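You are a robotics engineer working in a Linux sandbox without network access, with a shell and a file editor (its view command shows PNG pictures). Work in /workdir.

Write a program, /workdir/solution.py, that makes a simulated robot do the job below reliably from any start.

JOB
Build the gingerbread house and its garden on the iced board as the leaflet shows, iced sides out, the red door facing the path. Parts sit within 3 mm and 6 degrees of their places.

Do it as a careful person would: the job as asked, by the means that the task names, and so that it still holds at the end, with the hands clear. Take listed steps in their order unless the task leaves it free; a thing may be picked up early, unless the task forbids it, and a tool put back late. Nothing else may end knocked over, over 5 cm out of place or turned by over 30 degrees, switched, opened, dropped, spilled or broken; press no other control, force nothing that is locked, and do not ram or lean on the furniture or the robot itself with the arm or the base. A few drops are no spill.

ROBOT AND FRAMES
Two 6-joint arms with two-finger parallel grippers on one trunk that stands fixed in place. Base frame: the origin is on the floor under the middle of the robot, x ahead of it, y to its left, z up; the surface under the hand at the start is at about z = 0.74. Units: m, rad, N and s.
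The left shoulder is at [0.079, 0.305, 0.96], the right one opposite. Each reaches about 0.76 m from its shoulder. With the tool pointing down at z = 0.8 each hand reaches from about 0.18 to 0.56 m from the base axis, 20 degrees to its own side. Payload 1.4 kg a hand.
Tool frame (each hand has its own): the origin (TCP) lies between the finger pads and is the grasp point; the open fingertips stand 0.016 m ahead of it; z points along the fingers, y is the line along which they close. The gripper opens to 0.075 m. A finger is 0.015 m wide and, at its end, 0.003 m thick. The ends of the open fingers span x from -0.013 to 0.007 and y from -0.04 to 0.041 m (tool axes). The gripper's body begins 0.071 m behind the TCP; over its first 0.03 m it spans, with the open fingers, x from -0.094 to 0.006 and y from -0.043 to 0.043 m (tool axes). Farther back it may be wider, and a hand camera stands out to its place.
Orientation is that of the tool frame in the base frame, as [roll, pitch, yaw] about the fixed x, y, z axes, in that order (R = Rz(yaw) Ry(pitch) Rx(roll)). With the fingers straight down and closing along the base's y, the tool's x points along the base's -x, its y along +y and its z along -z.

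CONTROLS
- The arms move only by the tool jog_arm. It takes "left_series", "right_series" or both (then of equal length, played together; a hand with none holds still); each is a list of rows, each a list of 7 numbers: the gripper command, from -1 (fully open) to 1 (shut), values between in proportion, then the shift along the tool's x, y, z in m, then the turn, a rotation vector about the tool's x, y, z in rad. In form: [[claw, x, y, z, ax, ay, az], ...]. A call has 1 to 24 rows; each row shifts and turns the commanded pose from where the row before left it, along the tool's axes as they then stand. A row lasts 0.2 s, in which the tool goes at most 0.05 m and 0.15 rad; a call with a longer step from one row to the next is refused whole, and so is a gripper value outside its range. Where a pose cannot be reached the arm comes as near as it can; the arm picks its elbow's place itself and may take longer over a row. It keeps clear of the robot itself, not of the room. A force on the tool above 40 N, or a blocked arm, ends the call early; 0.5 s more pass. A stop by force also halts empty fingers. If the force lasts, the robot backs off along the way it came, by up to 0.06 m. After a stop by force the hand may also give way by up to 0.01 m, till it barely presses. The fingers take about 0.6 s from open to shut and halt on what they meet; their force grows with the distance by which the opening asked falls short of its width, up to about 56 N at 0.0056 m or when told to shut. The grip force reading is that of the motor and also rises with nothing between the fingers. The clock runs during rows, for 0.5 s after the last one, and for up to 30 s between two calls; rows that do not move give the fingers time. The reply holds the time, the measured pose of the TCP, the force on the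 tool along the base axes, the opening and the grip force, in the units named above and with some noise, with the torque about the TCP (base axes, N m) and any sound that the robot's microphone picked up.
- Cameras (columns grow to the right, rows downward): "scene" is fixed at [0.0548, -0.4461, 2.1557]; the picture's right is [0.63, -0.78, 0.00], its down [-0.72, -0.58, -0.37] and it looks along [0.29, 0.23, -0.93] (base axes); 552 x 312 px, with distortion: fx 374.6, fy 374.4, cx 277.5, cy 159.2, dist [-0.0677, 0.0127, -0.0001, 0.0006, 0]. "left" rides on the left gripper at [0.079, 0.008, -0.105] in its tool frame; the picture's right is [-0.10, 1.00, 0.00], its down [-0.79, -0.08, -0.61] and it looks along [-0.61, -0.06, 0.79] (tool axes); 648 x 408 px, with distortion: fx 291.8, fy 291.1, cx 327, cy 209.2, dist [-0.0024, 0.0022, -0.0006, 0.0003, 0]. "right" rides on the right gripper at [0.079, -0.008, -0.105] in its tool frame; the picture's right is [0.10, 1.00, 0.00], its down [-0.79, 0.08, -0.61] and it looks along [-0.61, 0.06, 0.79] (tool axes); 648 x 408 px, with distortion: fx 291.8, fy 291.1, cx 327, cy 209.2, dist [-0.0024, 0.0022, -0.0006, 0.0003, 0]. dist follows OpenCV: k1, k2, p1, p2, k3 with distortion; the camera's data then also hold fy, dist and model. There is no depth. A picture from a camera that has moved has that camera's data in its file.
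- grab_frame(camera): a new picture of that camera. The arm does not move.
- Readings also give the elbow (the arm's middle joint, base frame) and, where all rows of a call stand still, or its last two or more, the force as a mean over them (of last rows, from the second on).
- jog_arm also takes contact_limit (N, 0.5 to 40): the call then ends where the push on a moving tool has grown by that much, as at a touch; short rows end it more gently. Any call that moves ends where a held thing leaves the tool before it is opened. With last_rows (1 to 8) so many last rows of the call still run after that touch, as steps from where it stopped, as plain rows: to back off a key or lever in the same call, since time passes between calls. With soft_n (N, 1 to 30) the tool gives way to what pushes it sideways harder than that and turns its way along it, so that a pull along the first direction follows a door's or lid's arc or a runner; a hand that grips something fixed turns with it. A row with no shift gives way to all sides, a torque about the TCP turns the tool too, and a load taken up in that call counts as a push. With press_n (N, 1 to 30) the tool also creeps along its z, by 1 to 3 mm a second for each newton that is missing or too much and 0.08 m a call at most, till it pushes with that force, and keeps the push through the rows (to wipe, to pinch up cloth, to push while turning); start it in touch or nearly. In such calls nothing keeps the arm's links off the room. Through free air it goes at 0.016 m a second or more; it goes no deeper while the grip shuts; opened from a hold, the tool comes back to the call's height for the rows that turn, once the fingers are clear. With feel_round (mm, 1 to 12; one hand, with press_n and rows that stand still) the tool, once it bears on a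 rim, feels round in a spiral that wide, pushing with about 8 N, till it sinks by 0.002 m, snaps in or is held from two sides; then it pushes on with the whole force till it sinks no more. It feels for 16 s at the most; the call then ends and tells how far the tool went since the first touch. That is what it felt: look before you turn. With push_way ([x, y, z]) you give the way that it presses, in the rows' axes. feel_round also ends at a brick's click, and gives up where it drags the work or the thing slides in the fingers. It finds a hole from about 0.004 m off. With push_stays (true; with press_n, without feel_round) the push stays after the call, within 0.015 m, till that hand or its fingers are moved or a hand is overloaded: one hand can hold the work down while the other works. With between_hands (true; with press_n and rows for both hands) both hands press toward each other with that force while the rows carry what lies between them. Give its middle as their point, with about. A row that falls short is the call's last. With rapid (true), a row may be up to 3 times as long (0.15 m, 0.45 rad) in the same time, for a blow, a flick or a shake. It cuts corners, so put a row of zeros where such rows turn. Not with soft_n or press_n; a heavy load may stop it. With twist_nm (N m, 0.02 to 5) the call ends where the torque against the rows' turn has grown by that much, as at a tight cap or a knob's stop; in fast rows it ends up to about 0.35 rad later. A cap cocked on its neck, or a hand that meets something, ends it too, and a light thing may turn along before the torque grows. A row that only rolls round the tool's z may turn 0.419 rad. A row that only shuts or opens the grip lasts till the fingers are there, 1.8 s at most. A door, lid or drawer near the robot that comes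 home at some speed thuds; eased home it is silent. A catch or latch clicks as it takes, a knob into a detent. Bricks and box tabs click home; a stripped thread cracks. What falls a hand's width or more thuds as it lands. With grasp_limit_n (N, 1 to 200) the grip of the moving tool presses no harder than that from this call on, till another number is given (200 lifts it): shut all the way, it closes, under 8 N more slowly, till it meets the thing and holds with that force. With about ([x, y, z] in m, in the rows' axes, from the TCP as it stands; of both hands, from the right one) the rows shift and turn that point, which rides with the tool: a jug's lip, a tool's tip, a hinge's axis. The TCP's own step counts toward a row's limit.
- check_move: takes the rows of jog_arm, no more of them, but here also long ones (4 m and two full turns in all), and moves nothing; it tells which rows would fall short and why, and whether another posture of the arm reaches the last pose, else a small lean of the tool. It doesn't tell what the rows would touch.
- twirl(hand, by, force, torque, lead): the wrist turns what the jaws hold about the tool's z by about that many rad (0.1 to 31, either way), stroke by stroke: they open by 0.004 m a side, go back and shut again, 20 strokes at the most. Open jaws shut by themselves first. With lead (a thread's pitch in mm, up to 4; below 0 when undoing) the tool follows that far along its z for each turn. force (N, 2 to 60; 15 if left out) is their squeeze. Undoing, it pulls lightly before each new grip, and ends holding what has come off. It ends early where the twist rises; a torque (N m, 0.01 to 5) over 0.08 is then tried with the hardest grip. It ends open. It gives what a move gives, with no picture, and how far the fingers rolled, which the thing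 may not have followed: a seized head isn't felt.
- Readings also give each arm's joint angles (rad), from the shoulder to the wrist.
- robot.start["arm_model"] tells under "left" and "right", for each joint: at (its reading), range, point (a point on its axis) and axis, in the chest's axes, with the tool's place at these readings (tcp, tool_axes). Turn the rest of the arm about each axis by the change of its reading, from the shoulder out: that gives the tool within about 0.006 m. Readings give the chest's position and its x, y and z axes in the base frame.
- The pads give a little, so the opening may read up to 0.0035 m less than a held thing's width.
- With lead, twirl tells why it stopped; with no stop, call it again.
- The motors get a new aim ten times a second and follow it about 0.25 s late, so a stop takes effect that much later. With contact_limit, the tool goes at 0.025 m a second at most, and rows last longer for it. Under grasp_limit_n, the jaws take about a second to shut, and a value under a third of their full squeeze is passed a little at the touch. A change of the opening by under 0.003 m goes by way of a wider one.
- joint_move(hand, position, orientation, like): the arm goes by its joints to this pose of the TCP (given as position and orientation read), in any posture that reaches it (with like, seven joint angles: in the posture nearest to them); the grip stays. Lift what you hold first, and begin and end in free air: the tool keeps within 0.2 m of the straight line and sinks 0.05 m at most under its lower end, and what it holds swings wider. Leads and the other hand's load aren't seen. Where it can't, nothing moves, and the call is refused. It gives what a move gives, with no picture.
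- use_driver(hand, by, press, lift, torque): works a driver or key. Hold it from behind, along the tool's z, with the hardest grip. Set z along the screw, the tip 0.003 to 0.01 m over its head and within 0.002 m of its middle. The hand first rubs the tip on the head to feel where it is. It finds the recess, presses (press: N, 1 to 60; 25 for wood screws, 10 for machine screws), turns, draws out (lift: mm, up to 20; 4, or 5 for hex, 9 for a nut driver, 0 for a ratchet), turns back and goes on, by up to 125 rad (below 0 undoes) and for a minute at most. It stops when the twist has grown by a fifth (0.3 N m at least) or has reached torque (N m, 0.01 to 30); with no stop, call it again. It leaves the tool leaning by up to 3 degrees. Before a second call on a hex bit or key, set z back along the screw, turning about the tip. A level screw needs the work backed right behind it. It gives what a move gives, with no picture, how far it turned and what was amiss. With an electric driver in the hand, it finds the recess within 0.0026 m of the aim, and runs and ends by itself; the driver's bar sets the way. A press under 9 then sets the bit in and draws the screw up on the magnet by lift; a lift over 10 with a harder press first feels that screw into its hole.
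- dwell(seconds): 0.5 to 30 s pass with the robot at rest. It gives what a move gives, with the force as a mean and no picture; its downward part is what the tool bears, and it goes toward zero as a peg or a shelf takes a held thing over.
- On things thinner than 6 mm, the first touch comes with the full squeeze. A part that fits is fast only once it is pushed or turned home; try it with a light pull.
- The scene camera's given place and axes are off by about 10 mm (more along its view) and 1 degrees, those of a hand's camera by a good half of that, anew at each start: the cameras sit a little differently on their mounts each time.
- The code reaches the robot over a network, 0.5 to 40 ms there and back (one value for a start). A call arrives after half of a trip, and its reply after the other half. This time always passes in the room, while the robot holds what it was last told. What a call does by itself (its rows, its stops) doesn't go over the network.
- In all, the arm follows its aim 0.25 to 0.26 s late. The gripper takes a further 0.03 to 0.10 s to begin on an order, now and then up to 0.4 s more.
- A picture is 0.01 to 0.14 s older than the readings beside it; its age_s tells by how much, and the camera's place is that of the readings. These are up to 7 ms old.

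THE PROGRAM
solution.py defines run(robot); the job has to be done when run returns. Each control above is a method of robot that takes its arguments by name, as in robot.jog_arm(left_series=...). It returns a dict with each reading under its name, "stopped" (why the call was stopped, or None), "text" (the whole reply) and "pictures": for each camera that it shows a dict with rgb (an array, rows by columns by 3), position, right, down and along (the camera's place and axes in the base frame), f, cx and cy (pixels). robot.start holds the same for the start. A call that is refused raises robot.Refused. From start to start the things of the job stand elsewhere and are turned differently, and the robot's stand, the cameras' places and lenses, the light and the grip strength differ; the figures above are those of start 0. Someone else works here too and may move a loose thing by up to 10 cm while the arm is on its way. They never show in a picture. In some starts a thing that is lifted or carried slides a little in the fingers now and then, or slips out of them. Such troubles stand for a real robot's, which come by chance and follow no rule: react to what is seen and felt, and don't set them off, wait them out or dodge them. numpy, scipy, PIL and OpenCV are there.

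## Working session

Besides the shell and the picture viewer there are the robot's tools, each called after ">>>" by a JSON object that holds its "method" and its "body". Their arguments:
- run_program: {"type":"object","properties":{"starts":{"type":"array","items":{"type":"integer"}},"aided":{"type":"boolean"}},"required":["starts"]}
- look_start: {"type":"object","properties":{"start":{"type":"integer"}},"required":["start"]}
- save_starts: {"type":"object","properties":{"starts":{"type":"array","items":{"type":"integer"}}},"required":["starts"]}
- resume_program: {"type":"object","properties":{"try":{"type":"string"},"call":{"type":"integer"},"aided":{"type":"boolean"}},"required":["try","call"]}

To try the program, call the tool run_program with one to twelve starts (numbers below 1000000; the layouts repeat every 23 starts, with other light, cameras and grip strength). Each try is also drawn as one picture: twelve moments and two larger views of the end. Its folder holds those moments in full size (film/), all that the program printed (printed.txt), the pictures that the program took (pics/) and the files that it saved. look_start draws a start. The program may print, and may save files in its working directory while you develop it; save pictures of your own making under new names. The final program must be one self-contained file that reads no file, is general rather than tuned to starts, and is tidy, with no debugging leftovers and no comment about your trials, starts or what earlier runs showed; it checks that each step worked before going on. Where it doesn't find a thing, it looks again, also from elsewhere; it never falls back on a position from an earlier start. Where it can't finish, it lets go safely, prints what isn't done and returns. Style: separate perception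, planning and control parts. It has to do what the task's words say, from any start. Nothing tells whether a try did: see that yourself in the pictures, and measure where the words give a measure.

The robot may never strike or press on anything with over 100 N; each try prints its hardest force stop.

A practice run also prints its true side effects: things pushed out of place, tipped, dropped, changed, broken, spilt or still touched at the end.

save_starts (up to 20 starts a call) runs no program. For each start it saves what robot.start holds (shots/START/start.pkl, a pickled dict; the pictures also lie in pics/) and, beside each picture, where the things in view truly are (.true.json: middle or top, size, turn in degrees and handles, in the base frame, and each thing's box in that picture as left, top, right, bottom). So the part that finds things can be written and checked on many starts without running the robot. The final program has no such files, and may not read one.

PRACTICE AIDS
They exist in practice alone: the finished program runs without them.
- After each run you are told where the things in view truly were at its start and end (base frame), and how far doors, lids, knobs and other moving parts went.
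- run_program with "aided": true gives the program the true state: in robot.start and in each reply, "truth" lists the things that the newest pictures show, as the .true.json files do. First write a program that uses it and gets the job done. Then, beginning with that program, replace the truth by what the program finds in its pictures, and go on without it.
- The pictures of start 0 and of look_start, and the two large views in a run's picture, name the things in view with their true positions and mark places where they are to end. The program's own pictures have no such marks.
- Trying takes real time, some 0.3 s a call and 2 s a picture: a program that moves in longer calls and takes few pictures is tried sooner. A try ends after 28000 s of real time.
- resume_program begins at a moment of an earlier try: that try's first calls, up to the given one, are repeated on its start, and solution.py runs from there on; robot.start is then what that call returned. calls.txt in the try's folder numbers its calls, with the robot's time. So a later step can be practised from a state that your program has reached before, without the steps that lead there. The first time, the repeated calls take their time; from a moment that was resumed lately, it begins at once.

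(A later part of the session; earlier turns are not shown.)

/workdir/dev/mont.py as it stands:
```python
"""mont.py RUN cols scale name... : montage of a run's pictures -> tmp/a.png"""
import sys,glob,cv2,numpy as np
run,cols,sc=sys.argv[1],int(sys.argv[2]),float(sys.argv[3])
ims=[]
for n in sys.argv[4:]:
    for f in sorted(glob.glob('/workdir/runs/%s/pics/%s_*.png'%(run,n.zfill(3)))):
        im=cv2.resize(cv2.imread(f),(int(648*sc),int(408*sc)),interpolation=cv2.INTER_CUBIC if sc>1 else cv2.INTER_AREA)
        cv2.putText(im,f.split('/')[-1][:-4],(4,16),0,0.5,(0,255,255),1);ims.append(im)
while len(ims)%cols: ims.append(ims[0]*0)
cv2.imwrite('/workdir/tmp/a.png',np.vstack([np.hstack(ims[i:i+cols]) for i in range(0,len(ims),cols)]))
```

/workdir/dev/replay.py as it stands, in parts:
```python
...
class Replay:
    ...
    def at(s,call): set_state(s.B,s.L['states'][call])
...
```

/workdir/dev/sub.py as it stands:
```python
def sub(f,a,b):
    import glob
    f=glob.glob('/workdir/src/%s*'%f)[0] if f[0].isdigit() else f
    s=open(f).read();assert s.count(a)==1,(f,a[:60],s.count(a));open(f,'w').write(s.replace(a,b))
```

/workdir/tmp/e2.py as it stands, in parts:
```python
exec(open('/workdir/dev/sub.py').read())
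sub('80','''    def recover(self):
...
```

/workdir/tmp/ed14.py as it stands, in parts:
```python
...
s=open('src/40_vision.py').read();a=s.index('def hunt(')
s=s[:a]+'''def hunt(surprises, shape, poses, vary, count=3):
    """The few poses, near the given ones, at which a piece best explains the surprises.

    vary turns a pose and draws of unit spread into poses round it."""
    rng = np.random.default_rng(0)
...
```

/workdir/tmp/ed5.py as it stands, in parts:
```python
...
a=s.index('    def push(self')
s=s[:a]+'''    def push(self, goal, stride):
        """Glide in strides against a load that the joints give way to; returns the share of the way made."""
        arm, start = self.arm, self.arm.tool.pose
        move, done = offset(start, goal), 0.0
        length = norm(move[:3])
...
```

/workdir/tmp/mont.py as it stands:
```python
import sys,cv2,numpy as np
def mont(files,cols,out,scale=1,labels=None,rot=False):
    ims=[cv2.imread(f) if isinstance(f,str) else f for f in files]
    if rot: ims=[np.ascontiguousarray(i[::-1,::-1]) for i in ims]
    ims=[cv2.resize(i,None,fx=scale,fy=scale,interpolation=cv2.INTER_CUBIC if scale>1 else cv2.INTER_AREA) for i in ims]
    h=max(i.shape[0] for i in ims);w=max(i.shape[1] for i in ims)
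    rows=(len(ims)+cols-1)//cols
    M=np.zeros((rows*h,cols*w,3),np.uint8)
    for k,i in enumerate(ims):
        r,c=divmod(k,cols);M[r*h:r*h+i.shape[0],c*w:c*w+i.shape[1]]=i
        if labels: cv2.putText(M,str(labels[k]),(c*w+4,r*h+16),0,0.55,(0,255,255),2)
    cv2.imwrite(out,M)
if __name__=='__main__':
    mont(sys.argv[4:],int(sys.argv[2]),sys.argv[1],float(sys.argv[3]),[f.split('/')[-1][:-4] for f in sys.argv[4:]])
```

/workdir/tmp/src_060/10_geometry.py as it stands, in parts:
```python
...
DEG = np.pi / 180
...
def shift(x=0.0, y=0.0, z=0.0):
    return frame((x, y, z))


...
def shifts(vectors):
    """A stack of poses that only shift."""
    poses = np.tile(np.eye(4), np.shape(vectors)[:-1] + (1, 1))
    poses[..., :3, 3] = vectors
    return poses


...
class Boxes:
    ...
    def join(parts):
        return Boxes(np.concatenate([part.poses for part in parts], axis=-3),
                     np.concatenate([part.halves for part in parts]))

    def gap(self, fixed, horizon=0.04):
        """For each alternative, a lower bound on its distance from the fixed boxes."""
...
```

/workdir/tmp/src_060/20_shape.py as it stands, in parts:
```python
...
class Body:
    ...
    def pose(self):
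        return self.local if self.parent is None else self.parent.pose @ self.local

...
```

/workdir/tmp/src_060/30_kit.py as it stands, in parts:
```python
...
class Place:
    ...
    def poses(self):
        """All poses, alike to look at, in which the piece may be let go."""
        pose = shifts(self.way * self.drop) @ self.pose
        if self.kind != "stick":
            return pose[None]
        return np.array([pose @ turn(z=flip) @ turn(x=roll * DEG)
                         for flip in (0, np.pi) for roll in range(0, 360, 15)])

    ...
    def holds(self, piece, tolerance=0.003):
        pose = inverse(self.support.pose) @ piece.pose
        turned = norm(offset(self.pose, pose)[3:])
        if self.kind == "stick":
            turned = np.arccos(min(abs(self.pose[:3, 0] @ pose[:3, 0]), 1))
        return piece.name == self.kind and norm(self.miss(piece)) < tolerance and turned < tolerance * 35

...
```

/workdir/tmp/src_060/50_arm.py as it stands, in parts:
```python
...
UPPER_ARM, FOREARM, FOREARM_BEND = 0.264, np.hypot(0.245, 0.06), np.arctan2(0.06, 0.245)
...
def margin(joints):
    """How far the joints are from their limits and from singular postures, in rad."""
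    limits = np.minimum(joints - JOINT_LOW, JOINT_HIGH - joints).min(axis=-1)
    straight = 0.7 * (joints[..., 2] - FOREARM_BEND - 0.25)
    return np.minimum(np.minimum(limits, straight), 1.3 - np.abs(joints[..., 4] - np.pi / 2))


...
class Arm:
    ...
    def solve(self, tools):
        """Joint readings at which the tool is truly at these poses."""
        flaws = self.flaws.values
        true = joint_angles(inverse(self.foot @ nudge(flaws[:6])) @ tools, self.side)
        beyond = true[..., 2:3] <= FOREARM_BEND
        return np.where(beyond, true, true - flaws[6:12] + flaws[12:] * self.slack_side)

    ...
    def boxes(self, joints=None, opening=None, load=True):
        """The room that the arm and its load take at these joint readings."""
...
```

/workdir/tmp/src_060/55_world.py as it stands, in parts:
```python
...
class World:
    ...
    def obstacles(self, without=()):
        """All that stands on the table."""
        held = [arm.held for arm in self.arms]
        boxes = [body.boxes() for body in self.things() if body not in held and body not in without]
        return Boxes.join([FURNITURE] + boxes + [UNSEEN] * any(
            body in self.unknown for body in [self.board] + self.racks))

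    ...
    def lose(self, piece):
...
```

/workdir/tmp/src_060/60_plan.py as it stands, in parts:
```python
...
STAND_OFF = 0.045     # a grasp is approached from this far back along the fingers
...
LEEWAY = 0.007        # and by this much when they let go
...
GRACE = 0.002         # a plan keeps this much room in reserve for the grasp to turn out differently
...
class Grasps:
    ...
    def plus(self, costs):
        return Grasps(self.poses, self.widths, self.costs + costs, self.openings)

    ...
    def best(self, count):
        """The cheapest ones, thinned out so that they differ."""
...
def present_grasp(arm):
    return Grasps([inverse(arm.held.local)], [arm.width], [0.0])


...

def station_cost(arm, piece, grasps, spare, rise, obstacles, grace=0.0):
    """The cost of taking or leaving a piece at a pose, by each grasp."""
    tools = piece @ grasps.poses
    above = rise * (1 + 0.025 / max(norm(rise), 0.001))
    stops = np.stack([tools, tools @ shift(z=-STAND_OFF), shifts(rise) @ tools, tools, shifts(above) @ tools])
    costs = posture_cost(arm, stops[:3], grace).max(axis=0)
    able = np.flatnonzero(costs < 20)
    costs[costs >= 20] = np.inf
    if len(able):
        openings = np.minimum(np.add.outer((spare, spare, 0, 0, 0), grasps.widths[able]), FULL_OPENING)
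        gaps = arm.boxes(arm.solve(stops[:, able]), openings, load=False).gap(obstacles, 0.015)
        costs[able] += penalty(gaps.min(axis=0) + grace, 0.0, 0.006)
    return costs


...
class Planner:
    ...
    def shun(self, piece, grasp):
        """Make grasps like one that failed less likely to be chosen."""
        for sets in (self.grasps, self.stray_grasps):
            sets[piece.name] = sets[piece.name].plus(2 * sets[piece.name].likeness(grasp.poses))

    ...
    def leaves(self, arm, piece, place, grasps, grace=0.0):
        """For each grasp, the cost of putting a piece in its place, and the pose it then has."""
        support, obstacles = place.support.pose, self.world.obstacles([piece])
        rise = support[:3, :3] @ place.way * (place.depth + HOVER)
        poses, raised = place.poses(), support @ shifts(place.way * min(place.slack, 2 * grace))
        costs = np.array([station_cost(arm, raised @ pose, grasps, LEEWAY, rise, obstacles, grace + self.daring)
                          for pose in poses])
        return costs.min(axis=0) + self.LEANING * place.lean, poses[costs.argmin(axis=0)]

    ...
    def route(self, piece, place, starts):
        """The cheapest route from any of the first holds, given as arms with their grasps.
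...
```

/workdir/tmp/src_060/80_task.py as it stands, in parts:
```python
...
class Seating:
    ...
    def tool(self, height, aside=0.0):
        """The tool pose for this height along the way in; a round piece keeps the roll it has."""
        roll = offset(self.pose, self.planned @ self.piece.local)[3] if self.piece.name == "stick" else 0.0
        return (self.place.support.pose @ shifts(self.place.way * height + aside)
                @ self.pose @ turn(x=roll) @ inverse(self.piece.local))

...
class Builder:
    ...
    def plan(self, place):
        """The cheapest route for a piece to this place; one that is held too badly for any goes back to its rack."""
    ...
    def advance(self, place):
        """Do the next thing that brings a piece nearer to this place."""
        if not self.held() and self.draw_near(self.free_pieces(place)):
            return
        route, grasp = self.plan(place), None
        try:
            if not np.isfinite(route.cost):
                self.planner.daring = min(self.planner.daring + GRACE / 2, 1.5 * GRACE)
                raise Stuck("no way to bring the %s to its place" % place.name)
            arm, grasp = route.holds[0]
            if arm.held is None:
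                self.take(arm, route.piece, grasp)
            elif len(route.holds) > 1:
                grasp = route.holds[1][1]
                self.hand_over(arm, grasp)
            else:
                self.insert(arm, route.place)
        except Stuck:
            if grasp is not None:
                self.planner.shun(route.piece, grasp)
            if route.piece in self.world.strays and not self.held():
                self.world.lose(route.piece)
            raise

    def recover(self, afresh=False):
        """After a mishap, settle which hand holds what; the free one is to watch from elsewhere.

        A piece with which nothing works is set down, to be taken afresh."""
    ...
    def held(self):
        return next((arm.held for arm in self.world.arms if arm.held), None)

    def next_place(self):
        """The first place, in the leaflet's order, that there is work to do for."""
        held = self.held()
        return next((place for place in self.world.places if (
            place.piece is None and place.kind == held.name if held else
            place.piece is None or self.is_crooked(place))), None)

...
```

```bash
cd /workdir && cat > tmp/w2.py <<'E'
exec(open('/workdir/dev/replay.py').read())
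R=Replay('060_start126');B=R.B;W=R.W;P=B.planner
place=next(p for p in W.places if p.kind=='tall tree')
for c in sorted(R.L['states']):
    if 515<c<700:
        R.at(c);arm=W.arms[1]
        if arm.held:
            g=present_grasp(arm);tool=place.support.pose@place.pose@g.poses[0]
            stops=np.array([tool,tool@shift(z=-STAND_OFF),shift(z=0.0173)@tool]);J=arm.solve(stops)
            ob=W.obstacles([arm.held])
            gaps=arm.boxes(J,np.array([0.0137,0.0137,0.0067]),load=False).gap(ob,0.015)
            print(c,'cost %.2f'%P.leaves(arm,arm.held,place,g,GRACE)[0][0],'margin',margin(J),'gaps',gaps*1e3,'J',J[1],'g',g.poses[0,:3,3]*1e3,g.poses[0,:3,2],'flaws',arm.flaws.values[6:12])
E
python3 tmp/w2.py; sed -n 1,58p src/50_arm.py
```

```text
528 cost 1.67 margin [0.108 0.176 0.056] gaps [ 3.88   9.731 12.242] J [ 0.74   1.046  0.741  0.904  1.147 -0.719] g [ 6.75  -0.    52.154] [-0.499 -0.    -0.867] flaws [-0.     0.008  0.002  0.061  0.039 -0.021]
534 cost 5.68 margin [0.081 0.155 0.023] gaps [ 4.319  8.649 12.159] J [ 0.747  1.063  0.712  0.918  1.15  -0.706] g [ 5.812  0.414 50.898] [-0.496  0.    -0.868] flaws [-0.     0.01  -0.     0.062  0.039 -0.02 ]
540 cost inf margin [ 0.061  0.139 -0.004] gaps [ 4.438  8.996 12.216] J [ 0.748  1.074  0.688  0.935  1.157 -0.702] g [ 5.726  0.479 51.093] [-0.49   0.001 -0.872] flaws [-0.     0.011 -0.001  0.062  0.039 -0.02 ]
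577 cost 1.53 margin [0.112 0.179 0.06 ] gaps [ 3.805  9.758 12.038] J [ 0.744  1.043  0.747  0.901  1.146 -0.718] g [ 7.258 -0.    52.619] [-0.501 -0.    -0.866] flaws [-0.     0.01  -0.     0.062  0.039 -0.02 ]
585 cost inf margin [-0.007  0.072 -0.154] gaps [ 4.637 11.846 12.358] J [ 0.747  1.112  0.593  1.013  1.161 -0.732] g [ 7.79   0.238 54.555] [-0.474 -0.009 -0.881] flaws [-0.     0.011 -0.001  0.062  0.039 -0.02 ]
625 cost 2.48 margin [0.097 0.168 0.041] gaps [ 4.877 10.519 13.378] J [ 0.741  1.051  0.73   0.909  1.147 -0.716] g [ 5.943 -0.    52.937] [-0.5   -0.    -0.866] flaws [-0.     0.01  -0.001  0.063  0.039 -0.02 ]
633 cost inf margin [-0.002  0.079 -0.127] gaps [ 4.846 12.199 13.082] J [ 0.748  1.108  0.603  1.002  1.16  -0.732] g [ 6.887  0.179 54.148] [-0.476 -0.007 -0.879] flaws [-0.     0.011 -0.002  0.063  0.039 -0.02 ]
673 cost 2.16 margin [0.101 0.169 0.047] gaps [ 2.576  8.681 11.085] J [ 0.745  1.051  0.731  0.914  1.153 -0.72 ] g [ 8.435 -0.    51.789] [-0.493 -0.    -0.87 ] flaws [-0.     0.011 -0.002  0.063  0.039 -0.019]
681 cost inf margin [-0.01   0.069 -0.175] gaps [ 3.029 10.071 -3.759] J [ 0.745  1.116  0.588  1.017  1.16  -0.736] g [ 9.153  0.285 53.218] [-0.471 -0.012 -0.882] flaws [-0.     0.011 -0.003  0.064  0.039 -0.019]


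# ============================================================================
# The arms: kinematics, and where they truly are for what they read
# ============================================================================

SIDES = {"left": 1, "right": -1}
JOINT_LOW = np.array([-2.58, -1.535, 0.035, -1.535, 0.035, -2.059])
JOINT_HIGH = np.array([3.019, 2.059, 3.054, 1.535, 3.106, 2.059])
UPPER_ARM, FOREARM, FOREARM_BEND = 0.264, np.hypot(0.245, 0.06), np.arctan2(0.06, 0.245)
FULL_OPENING = 0.075
HOLDING = 1.6  # the least squeeze, in N, at which the fingers count as holding something
PALM, FINGERS = palm_shape(), [finger_shape(1), finger_shape(-1)]
LINKS = link_shapes()
WAKE = wake_shape()


def link_frames(joints, side):
    """Frames of upper arm, forearm, wrist and tool, from the arm's foot."""
    q = np.moveaxis(np.asarray(joints, float), -1, 0)
    upper = turns(2, -side * q[0]) @ shift(x=0.02) @ turns(1, q[1])
    fore = upper @ shift(z=UPPER_ARM) @ turns(1, q[2] - np.pi / 2)
    wrist = fore @ shift(0.245, 0, 0.06) @ turns(1, q[3])
    tool = (wrist @ shift(x=0.074) @ turns(2, side * (q[4] - np.pi / 2)) @ turns(0, -side * q[5])
            @ (shift(0.1663, 0, -0.044) @ turn(y=np.pi / 2)))
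    return upper, fore, wrist, tool


def joint_angles(tools, side):
    """Inverse of link_frames; beyond reach the elbow comes out straight."""
    x, z = tools[..., :3, 0], tools[..., :3, 2]
    wrist = tools[..., :3, 3] - 0.1663 * z - 0.044 * x
    swing = np.arctan2(wrist[..., 1], wrist[..., 0])
    cos, sin = np.cos(swing), np.sin(swing)
    x, z = ((cos * v[..., 0] + sin * v[..., 1], cos * v[..., 1] - sin * v[..., 0], v[..., 2])
            for v in (x, z))
    pitch, yaw = np.arctan2(-z[2], z[0]), np.arcsin(np.clip(z[1], -1, 1))
    cos, sin = np.cos(pitch), np.sin(pitch)
    out = np.hypot(wrist[..., 0], wrist[..., 1]) - 0.02 - 0.074 * cos
    up = wrist[..., 2] + 0.074 * sin
    bend = np.arccos(np.clip((out ** 2 + up ** 2 - UPPER_ARM ** 2 - FOREARM ** 2)
                             / (2 * UPPER_ARM * FOREARM), -1, 1))
    shoulder = np.arctan2(out, up) - np.arctan2(FOREARM * np.sin(bend),
                                                UPPER_ARM + FOREARM * np.cos(bend))
    elbow = bend + FOREARM_BEND
    roll = np.arctan2(x[1] * np.cos(yaw) - (cos * x[0] - sin * x[2]) * np.sin(yaw),
                      -sin * x[0] - cos * x[2])
    return np.stack([-side * swing, shoulder, elbow, pitch - shoulder - elbow + np.pi / 2,
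                     np.pi / 2 + side * yaw, -side * roll], axis=-1)


def margin(joints):
    """How far the joints are from their limits and from singular postures, in rad."""
    limits = np.minimum(joints - JOINT_LOW, JOINT_HIGH - joints).min(axis=-1)
    straight = 0.7 * (joints[..., 2] - FOREARM_BEND - 0.25)
    return np.minimum(np.minimum(limits, straight), 1.3 - np.abs(joints[..., 4] - np.pi / 2))
```

```bash
cd /workdir && cat > tmp/w2.py <<'E'
exec(open('/workdir/dev/replay.py').read())
def desc(a,g):
    P=g.poses;v=lambda x:''.join('%+d'%round(10*c) for c in x);return '%s(%.0f,%.0f z%s y%s c%.1f)'%(a.name[0],P[0,3]*1e3,P[2,3]*1e3,v(P[:3,2]),v(P[:3,1]),g.costs)
R=Replay('060_start126');B=R.B;W=R.W;P=B.planner
place=next(p for p in W.places if p.kind=='tall tree')
R.at(513);r=B.plan(place);print(r.cost,[desc(*h) for h in r.holds])
tree=r.piece
for arm in W.arms:
    g=P.grasps['tall tree'];g=g.plus(P.leaves(arm,tree,place,g)[0]).best(6);print([desc(arm,x) for x in g])
R.at(585)
for k in range(4):
    r=B.plan(place);print(r.cost,[desc(*h) for h in r.holds]);P.shun(r.piece,r.holds[0][1] if k==0 else r.holds[-1][1])
E
python3 tmp/w2.py
```

```text
2.3920210979650323 ['r(7,52 z-5+0-9 y+0-10+0 c0.4)']
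['l(-8,35 z+7+0-7 y+0+10+0 c0.1)', 'l(-8,35 z+7+0-7 y+0-10+0 c0.2)', 'l(-5,46 z+3+0-10 y+0-10+0 c0.3)', 'l(-7,54 z+3+0-10 y+0+10+0 c0.5)', 'l(-5,54 z+9+0-5 y+0-10+0 c0.5)', 'l(-5,54 z+9+0-5 y+0+10+0 c0.6)']
['r(7,52 z-5+0-9 y+0-10+0 c2.2)', 'r(10,58 z-5+0-9 y+0-10+0 c3.0)', 'r(4,70 z-7+0-7 y+0-10+0 c3.6)', 'r(11,68 z-7+0-7 y+0-10+0 c4.9)', 'r(8,74 z-7+0-7 y+0-10+0 c5.4)', 'r(13,63 z-5+0-9 y+0-10+0 c6.0)']
11.232827044334506 ['r(8,55 z-5+0-9 y+0-10+0 c0.0)', 'l(-13,8 z+10+0-3 y+0-10+0 c0.1)', 'r(7,52 z-5+0-9 y+0-10+0 c2.6)']
12.915143702089527 ['r(8,55 z-5+0-9 y+0-10+0 c0.0)', 'l(-13,8 z+10+0-3 y+0-10+0 c0.1)', 'r(4,70 z-7+0-7 y+0-10+0 c4.3)']
13.759872566325864 ['r(8,55 z-5+0-9 y+0-10+0 c0.0)', 'l(-13,8 z+10+0-3 y+0-10+0 c0.1)', 'r(7,52 z-5+0-9 y+0-10+0 c5.1)']
15.48996657469322 ['r(8,55 z-5+0-9 y+0-10+0 c0.0)', 'l(-13,8 z+10+0-3 y+0-10+0 c0.1)', 'r(4,70 z-7+0-7 y+0-10+0 c6.9)']
```

```bash
cd /workdir && cat dev/layouts.py | cut -c1-220; for d in runs/058_start* runs/060_start*; do echo -n "${d#runs/}: "; grep -E "^ > (insert|hand_over|take)|> (insert|hand_over)" $d/notes.txt | grep -o -E "> (insert|hand_over|take)( VIA)? [0-9.inf]+" | awk '{k=substr($2,1,1); v=$NF; if(k=="t") printf " | %s", v; else if (k=="h") printf " H"; else printf " i%s", v}' | cut -c1-330; done
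```

```text
BOARDS={}
def true_world(n):
    st=start_of(n);W=World(st);T=truth_of(n);F=pickle.load(open('/workdir/tmp/found_all.pkl','rb'))[n]
    for r in W.racks: x,y,a=T[r.name];r.local=shift(x,y,RACK_Z)@turn(z=a*DEG)
    err=np.mean([F[r.name][:2,3]-r.local[:2,3] for r in W.racks if r.name in F],axis=0)
    if 'board' in T: b=T['board'][:2]
    else:
        b=F['board'][:2,3]-err if 'board' in F else np.array([0.555,-0.05])
        b=(0.505+round((b[0]-0.505)/0.05)*0.05,round(b[1]/0.05)*0.05)
    W.board.local=shift(*b,BOARD_Z)@FACING
    W.unknown=[]
    if 'leaflet' in F: W.leaflet.local=shift(*(-err),0)@F['leaflet']
    else: W.unknown=[W.leaflet]
    return W
058_start113:  | 2.2 i0.6 | 1.0 i0.2 | 2.7 i0.5 | 12.3 H i0.6 | 0.6 i0.1 | 7.5 H i0.5 | 1.5 i0.5 | 4.1 i3.7 | 0.6 i0.2 | 0.8 i0.3 | 0.6 i0.3 | 0.5 i0.2 | 2.4 i0.6 | 2.0 i0.4
058_start114:  | 6.0 H i0.3 | 1.0 i0.2 | 2.8 i0.4 | 12.4 H i0.4 | 1.9 i0.3 | 7.3 H i0.3 | 2.0 i0.3 | 4.1 i3.8 | 0.6 i0.2 | 0.7 i0.3 | 0.5 i0.2 | 0.3 i0.1 | 2.3 i0.4 | 2.0 i0.3
058_start115:  | 10.1 H H i0.4 | 10.4 H H H i0.4 | 4.4 i0.4 | 9.9 H i0.7 | 1.1 i0.1 | 7.4 | 7.5 H i0.3 | 1.5 i0.3 | 1.2 i0.7 | 0.6 i0.2 | 0.5 i0.2 | 0.2 i0.1 | 1.8 i0.4 | 1.8 i0.3
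058_start116:  | 10.4 | 10.6 H H i0.4 | 0.5 i0.1 | 6.8 i1.7 | 8.2 i0.8 | 5.9 H i0.2 | 8.0 i0.6 | 1.6 | 2.8 i0.5 | 4.3 i3.9 | 0.6 i0.2 | 6.5 i2.1 | 0.9 i0.2 H H H H H H i0.2 H H H i0.3 | 0.6 i0.2 | 2.7 i0.6 i3.6 i6.5 H H i1.2 i5.5 i11.4 H H i1.3 | 2.1 | 2.3 i0.3
058_start117:  | 10.5 H H i0.4 | 0.8 i0.1 | 9.7 H i0.9 | 10.6 H i0.7 | 5.9 H i0.1 | 7.4 H i0.2 | 1.5 i0.4 | 4.4 i1.3 | 4.7 i0.7 | 0.5 i0.2 | 0.3 i0.1 | 2.3 i0.4 | 1.9 i0.3
058_start118:  | 13.3 i13.0 | 9.7 H H i0.2 | 5.6 i0.7 | 11.8 H i0.5 | 1.9 i0.4 | 7.1 H i1.1 | 2.3 i0.4 | 7.0 i5.4 i11.8 | 0.7 i0.3 | 11.1 H H i0.4 | 1.0 i0.3 | 1.2 i0.5 | 3.8 i0.2 | 2.5 i0.8 i5.8 i1055.2 i46.5 i321.3 i11.0 i14.9 i73.2 i105.4 i481.9 i526.6 i10.9 i14.1 i20.8 i24.5 i31.7 i62.4 i971.3 i12.0 i6.2 i5.0 i9.9 i18.9 i22.3 i38.1 i75.3 
058_start119:  | 15.0 H H H i0.4 | 3.1 i0.3 | 3.4 | 5.4 | 5.6 i3.8 | 10.3 H i0.6 | 0.6 i0.1 | 7.3 | 7.5 H i0.3 | 1.5 i0.3 | 3.0 i0.5 i3.5 i6.5 i9.0 H H i0.8 | 7.1 i4.7 | 0.8 i0.2 | 6.0 i0.5 | 0.3 i0.1 | 3.7 i1.2 | 1.9 i0.3
058_start120:  | 10.4 H H i0.2 | 0.5 i0.1 | 4.2 i0.9 | 7.1 i0.6 | 5.8 H i0.1 | 6.8 i0.5 | 1.8 i0.3 i0.6 | 4.2 i3.9 | 0.7 i0.3 | 1.0 i0.5 | 0.9 i0.3 | 0.4 i0.2 | 2.7 i0.3 | 2.0 i0.3
058_start121:  | 10.4 H H i0.2 | 0.4 i0.1 | 9.7 H i0.7 | 6.9 i1.1 | 5.7 H i0.1 | 7.9 i1.0 i4.0 | 1.6 i0.3 | 4.1 i3.8 | 0.7 i0.3 | 1.0 i0.3 | 0.9 i0.4 | 0.5 i0.2 | 2.7 i0.5 | 2.0 i0.3
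058_start122:  | 13.2 i12.8 | 9.7 H H i0.2 | 4.0 i1.1 | 15.2 H i0.6 | 2.3 i0.7 | 6.6 H i0.5 | 2.6 i0.7 | 26.9 H H i0.8 | 10.7 H H i0.3 | 0.3 i0.1 | 0.8 i0.5 | 2.3 i0.3 | 2.8 i0.3
058_start123:  | 1.6 i1.9 | 0.9 i0.2 | 2.6 i0.6 | 7.3 i0.7 | 6.8 H i0.6 | 7.6 H i0.4 | 1.8 i0.5 | 4.2 i3.8 | 0.6 i0.3 | 1.5 i0.5 | 0.8 i0.3 | 0.4 i0.3 | 2.5 i0.3 | 2.2 i0.2
058_start124:  | 10.3 H H i0.2 | 0.6 i0.1 | 3.0 i0.6 | 7.3 i0.8 | 6.0 H i0.1 | 7.6 | 8.2 H i0.5 | 1.8 | 2.1 i0.5 | 4.3 i3.8 | 0.7 i0.3 | 5.8 i4.6 | 1.2 i0.4 | 0.9 i0.3 | 0.7 i0.4 | 2.5 i0.2 | 2.3 i0.3
060_start125:  | 7.5 H H i0.3 | 7.9 | 9.8 | 9.8 H H i0.1 | 5.1 i4.5 i14.2 | 12.7 H H i0.3 | 7.4 H i0.6 | 7.2 H i0.7 | 1.6 i0.4 | 4.3 i4.0 | 0.7 i0.3 | 1.0 i0.5 | 0.8 i0.2 | 0.3 i0.2 | 2.5 i0.2 | 2.0 i0.3
060_start126:  | 5.8 H i0.2 | 9.9 H H i0.2 | 2.5 i0.3 | 3.8 i1.0 | 1.4 i0.4 | 7.3 H i0.9 | 1.9 i0.3 | 4.2 i3.8 | 0.7 i0.3 | 5.2 i4.3 | 1.5 i0.2 | 2.4 i1.7 i5.7 H H i1.5 H H i2.5 H H i2.2 H H i2.6 H H i2.0 H H i2.3 H H i2.6 H H i3.0 H H i1.9 H H i1.9 H H i1.3 H H i1.3 H H i1.5 H H i1.6 H H i1.1 H H i1.3 H H i1.7 H H i1.6 H H i1.5 H H
060_start127:  | 5.6 H i0.3 | 0.7 i0.2 | 4.4 i0.8 | 9.2 i1.1 i4.4 | 2.2 i0.5 | 7.5 H i0.4 | 2.0 i0.3 | 4.2 i3.8 | 0.7 i0.3 | 1.5 i0.5 | 0.8 i0.2 | 0.4 | 0.6 i0.2 | 2.6 i0.4 | 2.0 i0.2
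060_start128:  | 6.4 H i0.3 | 0.5 i0.1 | 8.9 H i0.4 | 17.2 H i0.8 | 5.6 H i0.1 | 7.4 H i0.3 | 1.5 i0.4 | 4.3 i3.9 | 0.7 i0.3 | 1.0 i0.5 | 0.6 i0.3 | 0.3 i0.2 | 2.4 i0.3 | 2.0 i0.4
060_start129:  | 5.5 H i0.3 | 4.3 i0.6 | 6.4 i4.1 | 15.9 H H H i0.3 | 1.0 i0.3 | 7.4 H i0.4 | 1.6 i0.6 | 4.1 i3.8 | 0.6 i0.2 | 0.8 i0.3 | 0.8 i0.2 | 0.3 i0.2 | 2.4 i0.2 | 1.9 i0.3
060_start130:  | 5.5 H i0.3 | 1.1 i0.2 | 5.2 i2.8 | 11.7 H H i0.3 | 2.3 i0.3 | 7.3 H i0.3 | 1.6 i0.4 | 4.2 i3.8 | 0.6 i0.2 | 1.3 i0.4 | 0.8 i0.2 | 0.4 i0.2 | 2.5 i0.4 | 2.0 i0.3
060_start131:  | 23.7 H i16.2 | 6.3 H i0.2 | 7.3 i0.3 | 10.4 H i0.6 | 1.0 i0.2 | 7.2 H i1.0 | 1.9 | 2.1 | 1.9 i0.7 | 7.1 | 8.7 i4.5 | 0.6 i0.2 | 10.9 H H i0.2 | 2.8 i1.5 | 1.3 i0.3 | 2.5 i0.3 | 2.5 i0.2
060_start132:  | 23.7 H H i13.0 | 2.1 i0.9 | 12.2 H i0.4 | 12.0 i1.3 | 5.7 H i0.1 | 11.5 H H i0.5 H H i0.4 | 1.9 i0.4 | 4.3 i4.0 | 0.7 i0.3 | 0.9 i0.3 | 0.8 i0.2 | 0.3 i0.1 | 2.4 i0.4 | 1.9 i0.2
060_start133:  | 15.8 H H i0.5 | 0.5 i0.1 | 9.7 H i0.5 | 7.0 i0.6 | 5.7 H i0.1 | 11.2 i0.7 | 1.7 i0.3 | 4.1 i3.8 | 7.3 i0.1 | 1.2 i0.4 | 0.7 i0.1 | 0.4 i0.2 | 2.7 i0.4 | 2.0 i0.2
060_start134:  | 18.0 H i12.9 | 6.2 H i0.2 | 13.6 i4.0 i9.2 | 7.9 H i0.3 | 1.1 i0.2 | 7.3 H i0.3 | 2.4 | 2.7 H H i0.2 | 4.4 i3.8 | 0.6 i0.2 | 5.0 i0.8 | 4.3 i0.3 | 0.4 i0.2 | 2.9 i0.2 | 2.0 i0.3
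060_start135:  | 10.6 H H i0.2 | 9.8 | 10.3 | 10.5 | 10.8 H H H i0.2 | 5.9 i0.7 | 10.0 H i0.5 | 2.4 i0.3 | 5.9 i1.6 | 1.4 i0.3 | 4.3 i3.9 | 0.7 i0.3 | 0.9 i0.3 | 0.5 i0.1 | 0.3 i0.1 | 2.3 i0.2 | 1.9 i0.3 | 1.8 i0.2
060_start136:  | 2.4 i0.7 | 1.0 i0.2 | 3.2 i0.5 | 11.0 H i0.4 | 0.6 i0.1 | 7.5 H i0.5 | 1.5 i0.3 | 4.1 i3.7 | 0.6 i0.2 | 0.8 i0.4 | 0.6 i0.2 | 0.5 i0.2 | 2.4 i0.3 | 2.0 i0.1
```

```bash
cd /workdir && cat > tmp/w3.py <<'E'
exec(open('/workdir/dev/replay.py').read())
import re
for d in sorted(_g.glob('/workdir/runs/05[8]_start*')+_g.glob('/workdir/runs/060_start*')):
    L=pickle.loads(zlib.decompress(open(d+'/log.pkl','rb').read()));t=open(d+'/notes.txt').read();out=[]
    for m in re.finditer(r' s(\d+)\([^\n]*\n(?:[^=\n][^\n]*\n)*?== call \d+ t=\d+ real=\d+ ([a-z ]+)',t):
        c=int(m.group(1));k=None
        for j in range(c-1,c-6,-1):
            n,kw,r=L['log'][j]
            if n=='jog_arm': h='left' if 'left_series' in kw else 'right';k=r[h+'_joint angles'][3];break
        if k is not None and k-FOREARM_BEND<0.55: out.append('%s %s %.2f'%(m.group(2),h[0],k-FOREARM_BEND))
    print(d[-12:],out)
E
python3 tmp/w3.py
```

```text
058_start113 []
058_start114 []
058_start115 ['back gable r 0.54']
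058_start116 ['back gable l 0.47', 'left wall l 0.52', 'left fence r 0.51']
058_start117 []
058_start118 ['back gable l 0.49', 'right cane r 0.39']
058_start119 ['back gable l 0.52']
058_start120 ['left tree r 0.52']
058_start121 ['left tree r 0.49']
058_start122 ['ridge r 0.45']
058_start123 ['back gable l 0.28']
058_start124 []
060_start125 ['back gable l 0.51', 'left wall l 0.54']
060_start126 ['right wall l 0.55', 'end r 0.28']
060_start127 []
060_start128 []
060_start129 ['back gable r 0.53', 'front gable l 0.44', 'left wall r 0.54']
060_start130 ['back gable r 0.53', 'left wall l 0.54']
060_start131 ['back gable r 0.50', 'left tree r 0.22']
060_start132 ['back gable l 0.52', 'front gable l 0.33', 'ridge r 0.53']
060_start133 ['ridge r 0.09']
060_start134 ['back gable r 0.40']
060_start135 []
060_start136 []
```

```bash
cd /workdir && awk '/call 381/{p=1} p{print} /ridge/{if(p&&/==/)exit}' runs/060_start133/notes.txt | cut -c1-420; tail -4 runs/060_start133/notes.txt | cut -c1-600; echo ----131; tail -32 runs/060_start131/notes.txt | cut -c1-480; echo ---135; tail -22 runs/060_start135/notes.txt | cut -c1-480
```

```text
  !! call 381 STOPPED stopped in row 23 (right hand): the held thing left the tool; the commanded pose is now the measured one
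  !! call 381 heard: thud, thud
Trying again: a piece has slipped out of the fingers.
 > 383 search cane 
 > 388 inspect  
   misses back gable(0.1 -1.6 0.2) front gable(-0.1 -0.4 -0.2) left wall(-0.1 0.4 -0.6) right wall(0.2 0.6 0.5) left roof(-1.1 0.2 -0.2) right roof(1.1 -0.2 -0.3) ridge(0.2 0.9 -0.8)
 > take 7.3 r(w8 0,26 z+0-9-5 y+10+0+0 c7.1)
 > insert 0.1 
 s419(-0.8 -1.0 20.4) p420(-0.1 -0.6 4.0)F2 p421(-0.6 -0.1 -1.6)F4 s423(-0.2 -0.1 -0.2) placed427(-0.7 -0.0 -0.8)
== call 427 t=731 real=847 left cane
 > take 1.2 r(w8 7,60 z-3+0-10 y+0+10+0 c0.7)
 > insert 0.4 
 s451(-0.5 -0.6 19.4) p452(-0.8 0.6 10.2)F3 s454(-0.3 -0.6 10.0) p456(0.1 -1.6 11.2)F4 s458(0.1 -2.8 11.2) p460(-0.8 0.8 3.4)F1 p461(-0.9 0.7 -0.4)F6 s463(0.3 -0.3 -0.7) placed467(1.6 0.2 -0.5)
== call 467 t=787 real=912 right cane
 > take 0.7 r(w7 3,60 z-5+0-9 y+0-10+0 c0.5)
 > insert 0.1 
 s492(-0.6 -2.2 15.7) p493(-2.1 0.3 10.1)F4 s495(-1.6 0.1 11.3) p497(-5.5 1.7 9.1)F5 s499(-3.2 1.9 11.1) p501(0.2 -0.2 3.2)F2 p502(-0.1 0.2 -0.4)F3 s504(0.3 0.3 0.3) placed508(0.3 0.3 -0.0)
== call 508 t=848 real=1013 left tree
 > take 0.4 r(w7 3,31 z-3+0-10 y+0+10+0 c0.2)
 > insert 0.2 
 s533(0.4 0.2 20.3) p534(0.3 1.3 4.6)F1 p535(-0.1 1.7 0.2)F3 s537(0.1 0.6 -0.1) placed541(-0.2 0.7 -0.1)
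== call 541 t=908 real=1075 right tree
 > take 2.7 r(w7 -7,23 z+0+0-10 y+0-10+0 c1.6)
 > insert 0.4 
 s569(-1.5 -1.1 20.5) p570(-1.1 -0.4 11.2)F3 s572(-1.6 -0.5 11.0) p574(1.0 0.4 2.8)F1 s576(-0.5 -0.1 3.0) p577(-0.6 -0.2 0.5)F3 s579(0.2 -0.1 0.6) placed583(0.4 -0.1 0.5)
== call 583 t=974 real=1145 left fence
 > take 2.0 r(w7 10,21 z-3+0-10 y+0-10+0 c1.4)
 > insert 0.2 
   SLID fit357 [ -1   0  -2  -3 -82   7]
 s605(-1.1 0.1 19.6) p606(-0.8 0.4 9.6)F4 s608(-1.7 0.3 11.1) p610(0.7 0.5 8.4)F3 s612(0.2 0.1 9.4) p614(-0.4 -0.4 10.1)F5 s616(-1.3 -1.2 11.4) p618(0.5 0.4 1.7)F0 s620(0.3 0.0 2.2) p621(0.1 0.4 -0.0)F4 s623(0.1 0.1 1.0) placed627(0.3 0.3 0.8)
== call 627 t=1031 real=1213 right fence
 > 627 inspect  
   misses back gable(0.3 -0.9 0.4) front gable(0.1 0.0 -0.1) left wall(-0.6 0.6 -0.8) right wall(0.4 1.1 -0.5) left roof(-1.0 1.1 -0.3) right roof(1.6 0.5 -0.3) ridge(0.3 1.5 -0.6) left cane(-0.9 0.3 -1.1) right cane(1.6 0.4 -0.5) left tree(-0.1 0.5 -0.8) right tree(-0.1 0.5 0.0) left fence(0.5 -0.1 0.5) right fence(0.1 0.3 0.6)
== call 637 t=1061 real=1230 end; pictures 222
MISSING [] cpu 182
 > 627 inspect  
   misses back gable(0.3 -0.9 0.4) front gable(0.1 0.0 -0.1) left wall(-0.6 0.6 -0.8) right wall(0.4 1.1 -0.5) left roof(-1.0 1.1 -0.3) right roof(1.6 0.5 -0.3) ridge(0.3 1.5 -0.6) left cane(-0.9 0.3 -1.1) right cane(1.6 0.4 -0.5) left tree(-0.1 0.5 -0.8) right tree(-0.1 0.5 0.0) left fence(0.5 -0.1 0.5) right fence(0.1 0.3 0.6)
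== call 637 t=1061 real=1230 end; pictures 222
MISSING [] cpu 182
----131
 > hand_over 4.8 r(w8 7,60 z-5+0-9 y+0+10+0 c0.6)
 > insert 0.2 
 s587(-0.7 1.5 20.1) p588(-0.2 1.2 12.0)F2 s590(0.7 2.6 11.8) p592(0.3 1.1 11.9)F3 s594(1.4 2.0 11.8) p596(-0.6 -2.6 12.0)F4 s598(-0.6 -1.7 11.8) p600(-0.6 1.0 12.0)F3 s602(0.1 2.6 11.7) p604(-0.8 -4.1 11.5)F3 s606(-0.8 -2.9 11.6) p608(-0.9 0.7 11.9)F3 s610(0.0 1.9 11.6) p612(-0.7 1.8 11.9)F2 s614(0.2 2.8 11.6) p616(-0.3 -2.6 12.1)F3 s618(0.3 -1.3 11.6) p620(0.1 -0.5 10.7)F3 s622(0.7 0.5 10.1) p624(-0.8 0.2 11.7)F3 s626(-0.8 1.1 11.5) p628(-1.0 -2.9 11.9)F3 s630(0.2 -1.7 11.5
== call 647 t=1000 real=1066 right cane
 > take 2.8 r(w7 5,46 z-3+0-10 y+0-10+0 c0.4)
 > insert 1.5 
 s674(1.5 2.8 26.4) p675(2.6 -0.9 4.3)F4 p676(-7.3 15.2 14.9)F6   SLID fit200 [   0    0   -3    9 -120   -5]
 s678(-0.5 13.2 9.3 ~0.7) p680(1.7 -2.7 -4.9)F2   TRACK FAILED    fit216 N 681r 682l: tall tree 52/0.02, board 1156/0.68, door gable 517/0.83, roof 442/0.45, roof 77/0.87, wall 101/0.65, cane 412/0.75, cane 118/0.82, stick 63/0.41 | right hand 2.8/2, tall tree 1.4/9
 s682(1.4 -0.6 -3.9) placed686(0.0 -0.2 -1.2)
== call 686 t=1072 real=1140 left tree
 > take 1.3 r(w7 -7,32 z+0+0-10 y+0+10+0 c0.8)
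 > insert 0.3 
 s709(0.9 1.6 20.0) p710(0.5 1.5 11.3)F5 s712(-0.2 2.6 11.4) p714(-0.2 -1.3 4.7)F1 p715(-0.3 -0.7 0.4)F3 s717(0.7 0.4 0.1) placed721(0.6 0.4 0.0)
== call 721 t=1116 real=1192 right tree
 > take 2.5 r(w7 -7,23 z+0+0-10 y+0-10+0 c1.6)
 > insert 0.3 
 s745(-0.7 1.0 21.8) p746(-0.7 0.9 6.1)F1 p747(-0.8 1.1 0.8)F3 s749(-0.8 0.4 0.4) placed753(-0.7 0.3 0.3)
== call 753 t=1175 real=1236 left fence
 > take 2.5 r(w7 7,23 z+0+0-10 y+0+10+0 c1.6)
 > insert 0.2 
 s775(0.9 2.3 20.5) p776(-0.1 -0.1 10.1)F3 s778(-0.3 0.7 10.1) p780(-1.2 1.3 11.8)F4 s782(-0.8 2.6 11.8) p784(-0.2 -0.9 7.4)F1 p785(-0.5 -0.3 1.0)F2 s787(0.3 0.7 0.5)   REVIEW    fit282 N 790r 791l:  | 
 > 791 inspect  
   misses back gable(0.3 -0.5 -0.2) front gable(0.1 0.3 -0.2) left wall(0.7 0.3 -0.4) right wall(0.2 3.1 -7.7) left roof(-0.9 0.1 -0.3) right roof(1.5 0.5 -0.5) ridge(0.4 1.0 -0.7) left cane(-1.1 0.1 -0.8) right cane(1.2 0.2 -0.7) left tree(0.4 -0.2 -0.5) right tree(0.2 0.8 -0.4) left fence(-0.8 0.3 0.4) right fence(-0.2 0.5 0.4)
 placed800(-0.2 0.5 0.4)
== call 800 t=1252 real=1301 right fence
 > 800 adjust right wall 
 > 800 adjust right wall 
 > 800 adjust right wall 
 > 800 inspect  
   misses back gable(0.8 -0.8 -0.2) front gable(0.3 0.1 -0.2) left wall(1.0 0.1 -0.1) right wall(0.2 4.0 -8.6) left roof(-0.6 -0.2 -0.2) right roof(1.6 0.4 -0.4) ridge(0.7 0.8 -0.7) left cane(-1.1 0.0 -1.1) right cane(1.3 0.1 -0.8) left tree(0.7 -0.3 -0.4) right tree(0.3 0.7 -0.4) left fence(-0.4 0.2 0.5) right fence(-0.1 0.5 0.5)
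== call 808 t=1272 real=1312 end; pictures 267
MISSING ['right wall'] cpu 157
---135
 > take 2.3 r(w7 -7,23 z+0+0-10 y+0-10+0 c1.6)
 > insert 0.2 
 s709(-1.2 0.5 19.1) p710(-0.5 0.2 10.7)F3 s712(-1.4 0.8 10.8) p714(-0.2 0.2 11.1)F3 s716(-0.9 0.9 10.9) p718(1.2 -0.6 10.4)F1 s720(0.1 0.3 10.3) p722(0.7 -0.5 10.1)F4 s724(-0.0 0.6 10.6) p726(-0.5 0.6 11.3)F4 s728(-1.1 1.7 11.5) p730(1.3 -0.7 4.5)F1 p731(1.8 -1.3 0.1)F4 s733(0.2 -0.4 0.3) placed737(0.3 -0.3 0.5)
== call 737 t=1277 real=1378 left fence
 > take 1.9 r(w7 10,21 z-3+0-10 y+0+10+0 c1.3)
 > insert 0.3 
 s759(-2.8 -1.6 17.0) p760(-2.2 -0.4 7.8)F3 p761(-0.5 0.3 0.7)F3   SLID fit283 [   1    0    6   -9 -249    7]
 s763(-5.0 0.5 8.3 ~4.5) EASE > 768 inspect  
   misses back gable(-0.7 -0.7 -0.0) front gable(-0.4 -0.1 -0.2) left wall(-0.6 -0.1 -0.4) right wall(-1.8 1.2 -0.2) left roof(-1.5 0.2 -0.4) right roof(0.6 1.6 -0.2) ridge(-0.4 1.8 -0.8) left cane(-1.2 0.4 -1.1) right cane(1.1 -0.4 -0.8) left tree(0.2 0.4 -0.4) right tree(-0.9 0.0 -0.1) left fence(0.3 -0.3 0.6)
   UNPLACED right fence    fit323 N 776r: board 555/0.98, door gable 127/0.91, window gable 22/0.86, roof 562/0.96, roof 71/0.87, wall 13/0.85, wall 37/0.65, tall tree 43/0.98, small tree 111/0.93, fence 85/0.87, fence 140/0.97, cane 55/0.93, cane 74/0.76, stick 130/0.85 | right hand 1.7/1
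 placed777(0.9 0.5 7.6)
== call 777 t=1366 real=1452 right fence
 > take 1.8 r(w7 -3,20 z-5+0-9 y+0+10+0 c1.0)
 > insert 0.2 
 s799(-0.9 -3.0 19.2) p800(-1.5 0.2 9.1)F5 s802(-2.9 -0.1 10.9 ~0.5) p804(-1.0 0.5 9.2)F5 s806(-1.0 0.2 9.7) p808(-1.0 0.4 9.0)F4 s810(-0.8 0.3 9.5) p812(-0.1 -0.0 4.2)F2 p813(-0.7 0.2 1.4)F5 s815(-0.3 0.6 1.5) placed819(-0.3 0.3 0.8)
== call 819 t=1419 real=1507 right fence
 > 819 inspect  
   misses back gable(-0.7 -0.3 -0.3) front gable(-0.4 -0.1 -0.2) left wall(-0.4 -0.0 -0.4) right wall(-2.1 1.1 0.2) left roof(-1.4 -0.0 -0.4) right roof(0.7 1.6 -0.4) ridge(-0.3 1.8 -0.9) left cane(-1.2 0.5 -1.2) right cane(1.1 -0.3 -0.9) left tree(0.1 0.4 -0.4) right tree(-0.9 -0.0 0.0) left fence(0.3 -0.1 0.6) right fence(-0.8 0.3 0.8)
 > 827 shove panel rack [  25.   87.    0.   -0.   -0. -153.]
 > 852 locate panel rack 
== call 857 t=1490 real=1542 end; pictures 264
MISSING [] cpu 235
```

```bash
cd /workdir && cat > tmp/e3.py <<'E'
exec(open('/workdir/dev/sub.py').read())
sub('60','''        costs = np.array([station_cost(arm, raised @ pose, grasps, LEEWAY, rise, obstacles, grace + self.daring)
                          for pose in poses])
''','''        costs = np.array([station_cost(arm, raised @ pose, grasps, LEEWAY, rise, obstacles, grace + self.daring)
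                          + stretch_cost(arm, shifts(rise) @ support @ pose @ grasps.poses) for pose in poses])
''')
sub('60','''def station_cost(''','''def stretch_cost(arm, tools):
    """Fine work goes badly with the elbow all but straight."""
    return np.interp(arm.solve(tools)[..., 2] - FOREARM_BEND, (0.34, 0.48), (5, 0))


def station_cost(''')
sub('80','''                self.world.lose(route.piece)
            raise
''','''                self.world.lose(route.piece)
            raise
        self.attempts[route.piece] += 1
        if self.held() and self.attempts[route.piece] > 4:  # the steps may be going round in circles
            self.planner.shun(route.piece, grasp)
''')
E
python3 tmp/e3.py; cat > tmp/w4.py <<'E'
exec(open('/workdir/dev/replay.py').read())
import re
def desc(a,g):
    P=g.poses;v=lambda x:''.join('%+d'%round(10*c) for c in x);return '%s(%.0f,%.0f z%s)'%(a.name[0],P[0,3]*1e3,P[2,3]*1e3,v(P[:3,2]))
SC=stretch_cost
for run in sys.argv[1:]:
    R=Replay(run);B=R.B;W=R.W;P=B.planner;t=open(R.dir+'/notes.txt').read()
    calls=[int(m.group(1)) for m in re.finditer(r'== call (\d+)',t)][:-1]
    # state just before each take
    S=sorted(R.L['states']);seen=set()
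    for i,c in enumerate(S[:-1]):
        R.at(c)
        if B.held() or R.L['states'][S[i+1]]['arms'][0][2] is None and R.L['states'][S[i+1]]['arms'][1][2] is None: continue
        place=B.next_place()
        if place is None or place.piece is not None or place.name in seen or W.unknown and W.unknown!=[W.leaflet]: continue
        seen.add(place.name)
        stretch_cost=lambda arm,tools:0;a=B.plan(place)
        arm,g=a.holds[-1];cs=P.leaves(arm,a.piece,a.place,g[None])
        stretch_cost=SC;ex=P.leaves(arm,a.piece,a.place,g[None])[0][0]-cs[0][0]
        if ex>0.01 or a.place not in W.places and not a.place.lean:
            b=B.plan(place)
            if ex>0.01 or abs(a.cost-b.cost)>0.01: print(run[-8:],place.name,'old %.1f'%a.cost,' '.join(desc(*h) for h in a.holds),'lean%.0f'%(a.place.lean/DEG),'VIA' if a.place.upright not in W.places else '','| +%.1f | new %.1f'%(ex,b.cost),' '.join(desc(*h) for h in b.holds),'lean%.0f'%(b.place.lean/DEG),'VIA' if b.place.upright not in W.places else '',flush=True)
E
(timeout 560 python3 tmp/w4.py 060_start12{5,6,7,8,9} 060_start13{0,1,2,3,4,5,6} > tmp/w4a.txt 2>&1 &  timeout 560 python3 tmp/w4.py 058_start11{3,4,5,6,7,8,9} 058_start12{0,1,2,3,4} > tmp/w4b.txt 2>&1; wait); cat tmp/w4a.txt tmp/w4b.txt | cut -c1-250
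```

```text
start125 back gable old 7.5 l(34,33 z-3+0-10) r(-32,66 z+9+0-5) lean0  | +0.1 | new 7.6 l(34,33 z-3+0-10) r(-25,62 z+9+0-5) lean0 
start125 left wall old 5.1 l(-4,51 z-5+0-9) lean0  | +5.0 | new 7.5 l(-18,62 z-7+0-7) lean0 
start126 right wall old 3.8 l(4,51 z+5+0-9) lean0  | +2.5 | new 6.3 l(4,51 z+5+0-9) lean0 
start126 left tree old 2.4 r(7,52 z-5+0-9) lean0  | +5.0 | new 3.9 r(4,70 z-7+0-7) lean0 
start127 left wall old 4.4 l(-4,51 z-5+0-9) lean0  | +1.0 | new 5.4 l(-4,51 z-5+0-9) lean0 
start129 front gable old 4.3 l(-22,64 z+5+0-9) lean0  | +3.1 | new 5.4 l(-10,79 z+3+0-10) r(34,51 z-9+0-5) lean0 
start129 left wall old 6.4 r(-4,51 z-5+0-9) lean0  | +5.0 | new 7.2 r(-18,62 z-7+0-7) lean0 
start130 left wall old 5.2 l(-4,51 z-5+0-9) lean0  | +5.0 | new 6.9 r(-18,62 z-7+0-7) lean0 
start131 left tree old 2.8 r(5,46 z-3+0-10) lean0  | +4.1 | new 6.9 r(5,46 z-3+0-10) lean0 
start132 front gable old 2.1 l(1,88 z+9+0-5) lean0  | +4.4 | new 2.9 l(-15,89 z+9+0-5) lean0 
start132 right wall old 12.0 l(-61,57 z+9+0-5) lean0  | +3.1 | new 13.7 r(7,47 z-7+0-7) l(-61,25 z+9+0-5) lean0 
start134 back gable old 18.0 l(31,36 z-5+0-9) r(-25,54 z+9+0-5) lean12  | +0.5 | new 18.1 l(22,64 z-5+0-9) r(-32,66 z+9+0-5) lean12 
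start116 left wall old 6.8 l(-4,51 z-5+0-9) lean0  | +5.0 | new 11.5 l(-32,44 z+5+0-9) r(61,25 z-9+0-5) lean0 
start118 left cane old 7.0 r(6,60 z+0+0-10) lean0 VIA | +0.3 | new 7.3 r(6,60 z+0+0-10) lean0 VIA
start119 back gable old 15.0 r(34,51 z-9+0-5) l(-25,54 z+9+0-5) r(28,15 z+0+0+10) l(22,67 z-10+0-3) lean0  | +0.6 | new 15.0 r(34,51 z-9+0-5) l(-25,54 z+9+0-5) r(28,15 z+0+0+10) l(30,69 z-10+0-3) lean0 
start122 left wall old 4.0 l(-4,51 z-5+0-9) lean0  | +3.7 | new 7.0 l(-18,62 z-7+0-7) lean0 
start122 ridge old 2.6 r(11,12 z+7+0-7) lean0  | +0.7 | new 3.0 r(-4,14 z+7+0-7) lean0 
start123 back gable old 1.6 l(31,36 z-5+0-9) lean0  | +2.2 | new 3.8 l(31,36 z-5+0-9) lean0 
```

```bash
cd /workdir && python3 dev/calls.py 060_start131 668 686 | cut -c1-140; python3 - <<'E'
import pickle,zlib,numpy as np
L=pickle.loads(zlib.decompress(open('/workdir/runs/060_start131/log.pkl','rb').read()))
for c in range(660,686):
    n,kw,k=L['log'][c-1]
    if n=='jog_arm' and 'right_series' in kw: print(c,k['right_joint angles'], [l for l in k['text'].split('\n') if 'reach' in l or 'short' in l])
E
python3 dev/pic.py 060_start131 2 1 673 674 677 678 681 682
```

```text
668 l n24 at 330 -21 870 by 56 -389 -255 lag -1 -1 -4 F 0 0 1 w74.7/0.2
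669 l n10 at 387 -104 810 by 57 -83 -60 lag 3 -4 0 F -1 2 1 w74.7/0.2
670 pic r; 671 pic l; 672 r n5 at 522 -74 835 by 9 -2 -2 lag -3 0 0 F 1 1 0 w7.1/4.7
673 pic r; 674 pic l; 675 r n9 at 518 -73 813 by -4 1 -22 lag 1 0 -6 F -4 -1 1 w7.1/4.5
676 r n5 at 528 -66 821 by 10 7 9 lag -11 -6 -22 F -4 -2 4 w7.1/4.8
677 pic r; 678 pic l; 679 r n6 at 515 -75 818 by -13 -10 -3 lag 6 1 16 F -1 0 -1 w7.1/4.8
680 r n6 at 513 -75 804 by -3 0 -14 lag -1 -1 -4 F 1 0 1 w7.1/5.3
681 pic r; 682 pic l; 683 r n2 at 514 -75 804 by 1 0 0 lag -1 -1 1 F -2 0 -1 w16.9/0.0
684 r n8 at 515 -92 844 by 2 -17 40 lag 1 -1 14 F 0 1 0 w16.9/0.2
685 pic r; 686 pic l; 
660 [-0.229, 0.927, 0.0, 1.157, 1.204, 1.335, -1.857] []
661 [-0.229, 0.923, 0.0, 1.14, 1.227, 1.335, -1.857] []
662 [-0.229, 0.922, 0.0, 1.126, 1.241, 1.335, -1.857] []
663 [-0.227, 0.911, 0.0, 1.11, 1.267, 1.335, -1.855] []
666 [0.445, 0.773, 0.0, 0.911, 1.342, 1.372, -0.941] []
667 [0.469, 1.176, 0.0, 0.545, 1.368, 1.346, -1.093] []
672 [0.457, 1.225, 0.0, 0.463, 1.391, 1.346, -1.1] []
675 [0.461, 1.269, 0.0, 0.466, 1.377, 1.342, -1.1] []
676 [0.464, 1.19, 0.0, 0.586, 1.257, 1.34, -1.1] []
679 [0.424, 1.089, 0.0, 0.799, 1.168, 1.237, -1.121] []
680 [0.428, 1.075, 0.0, 0.88, 1.094, 1.237, -1.121] []
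683 [0.428, 1.079, 0.0, 0.874, 1.098, 1.237, -1.121] []
684 [0.393, 1.023, 0.0, 0.822, 1.213, 1.234, -1.148] []
```

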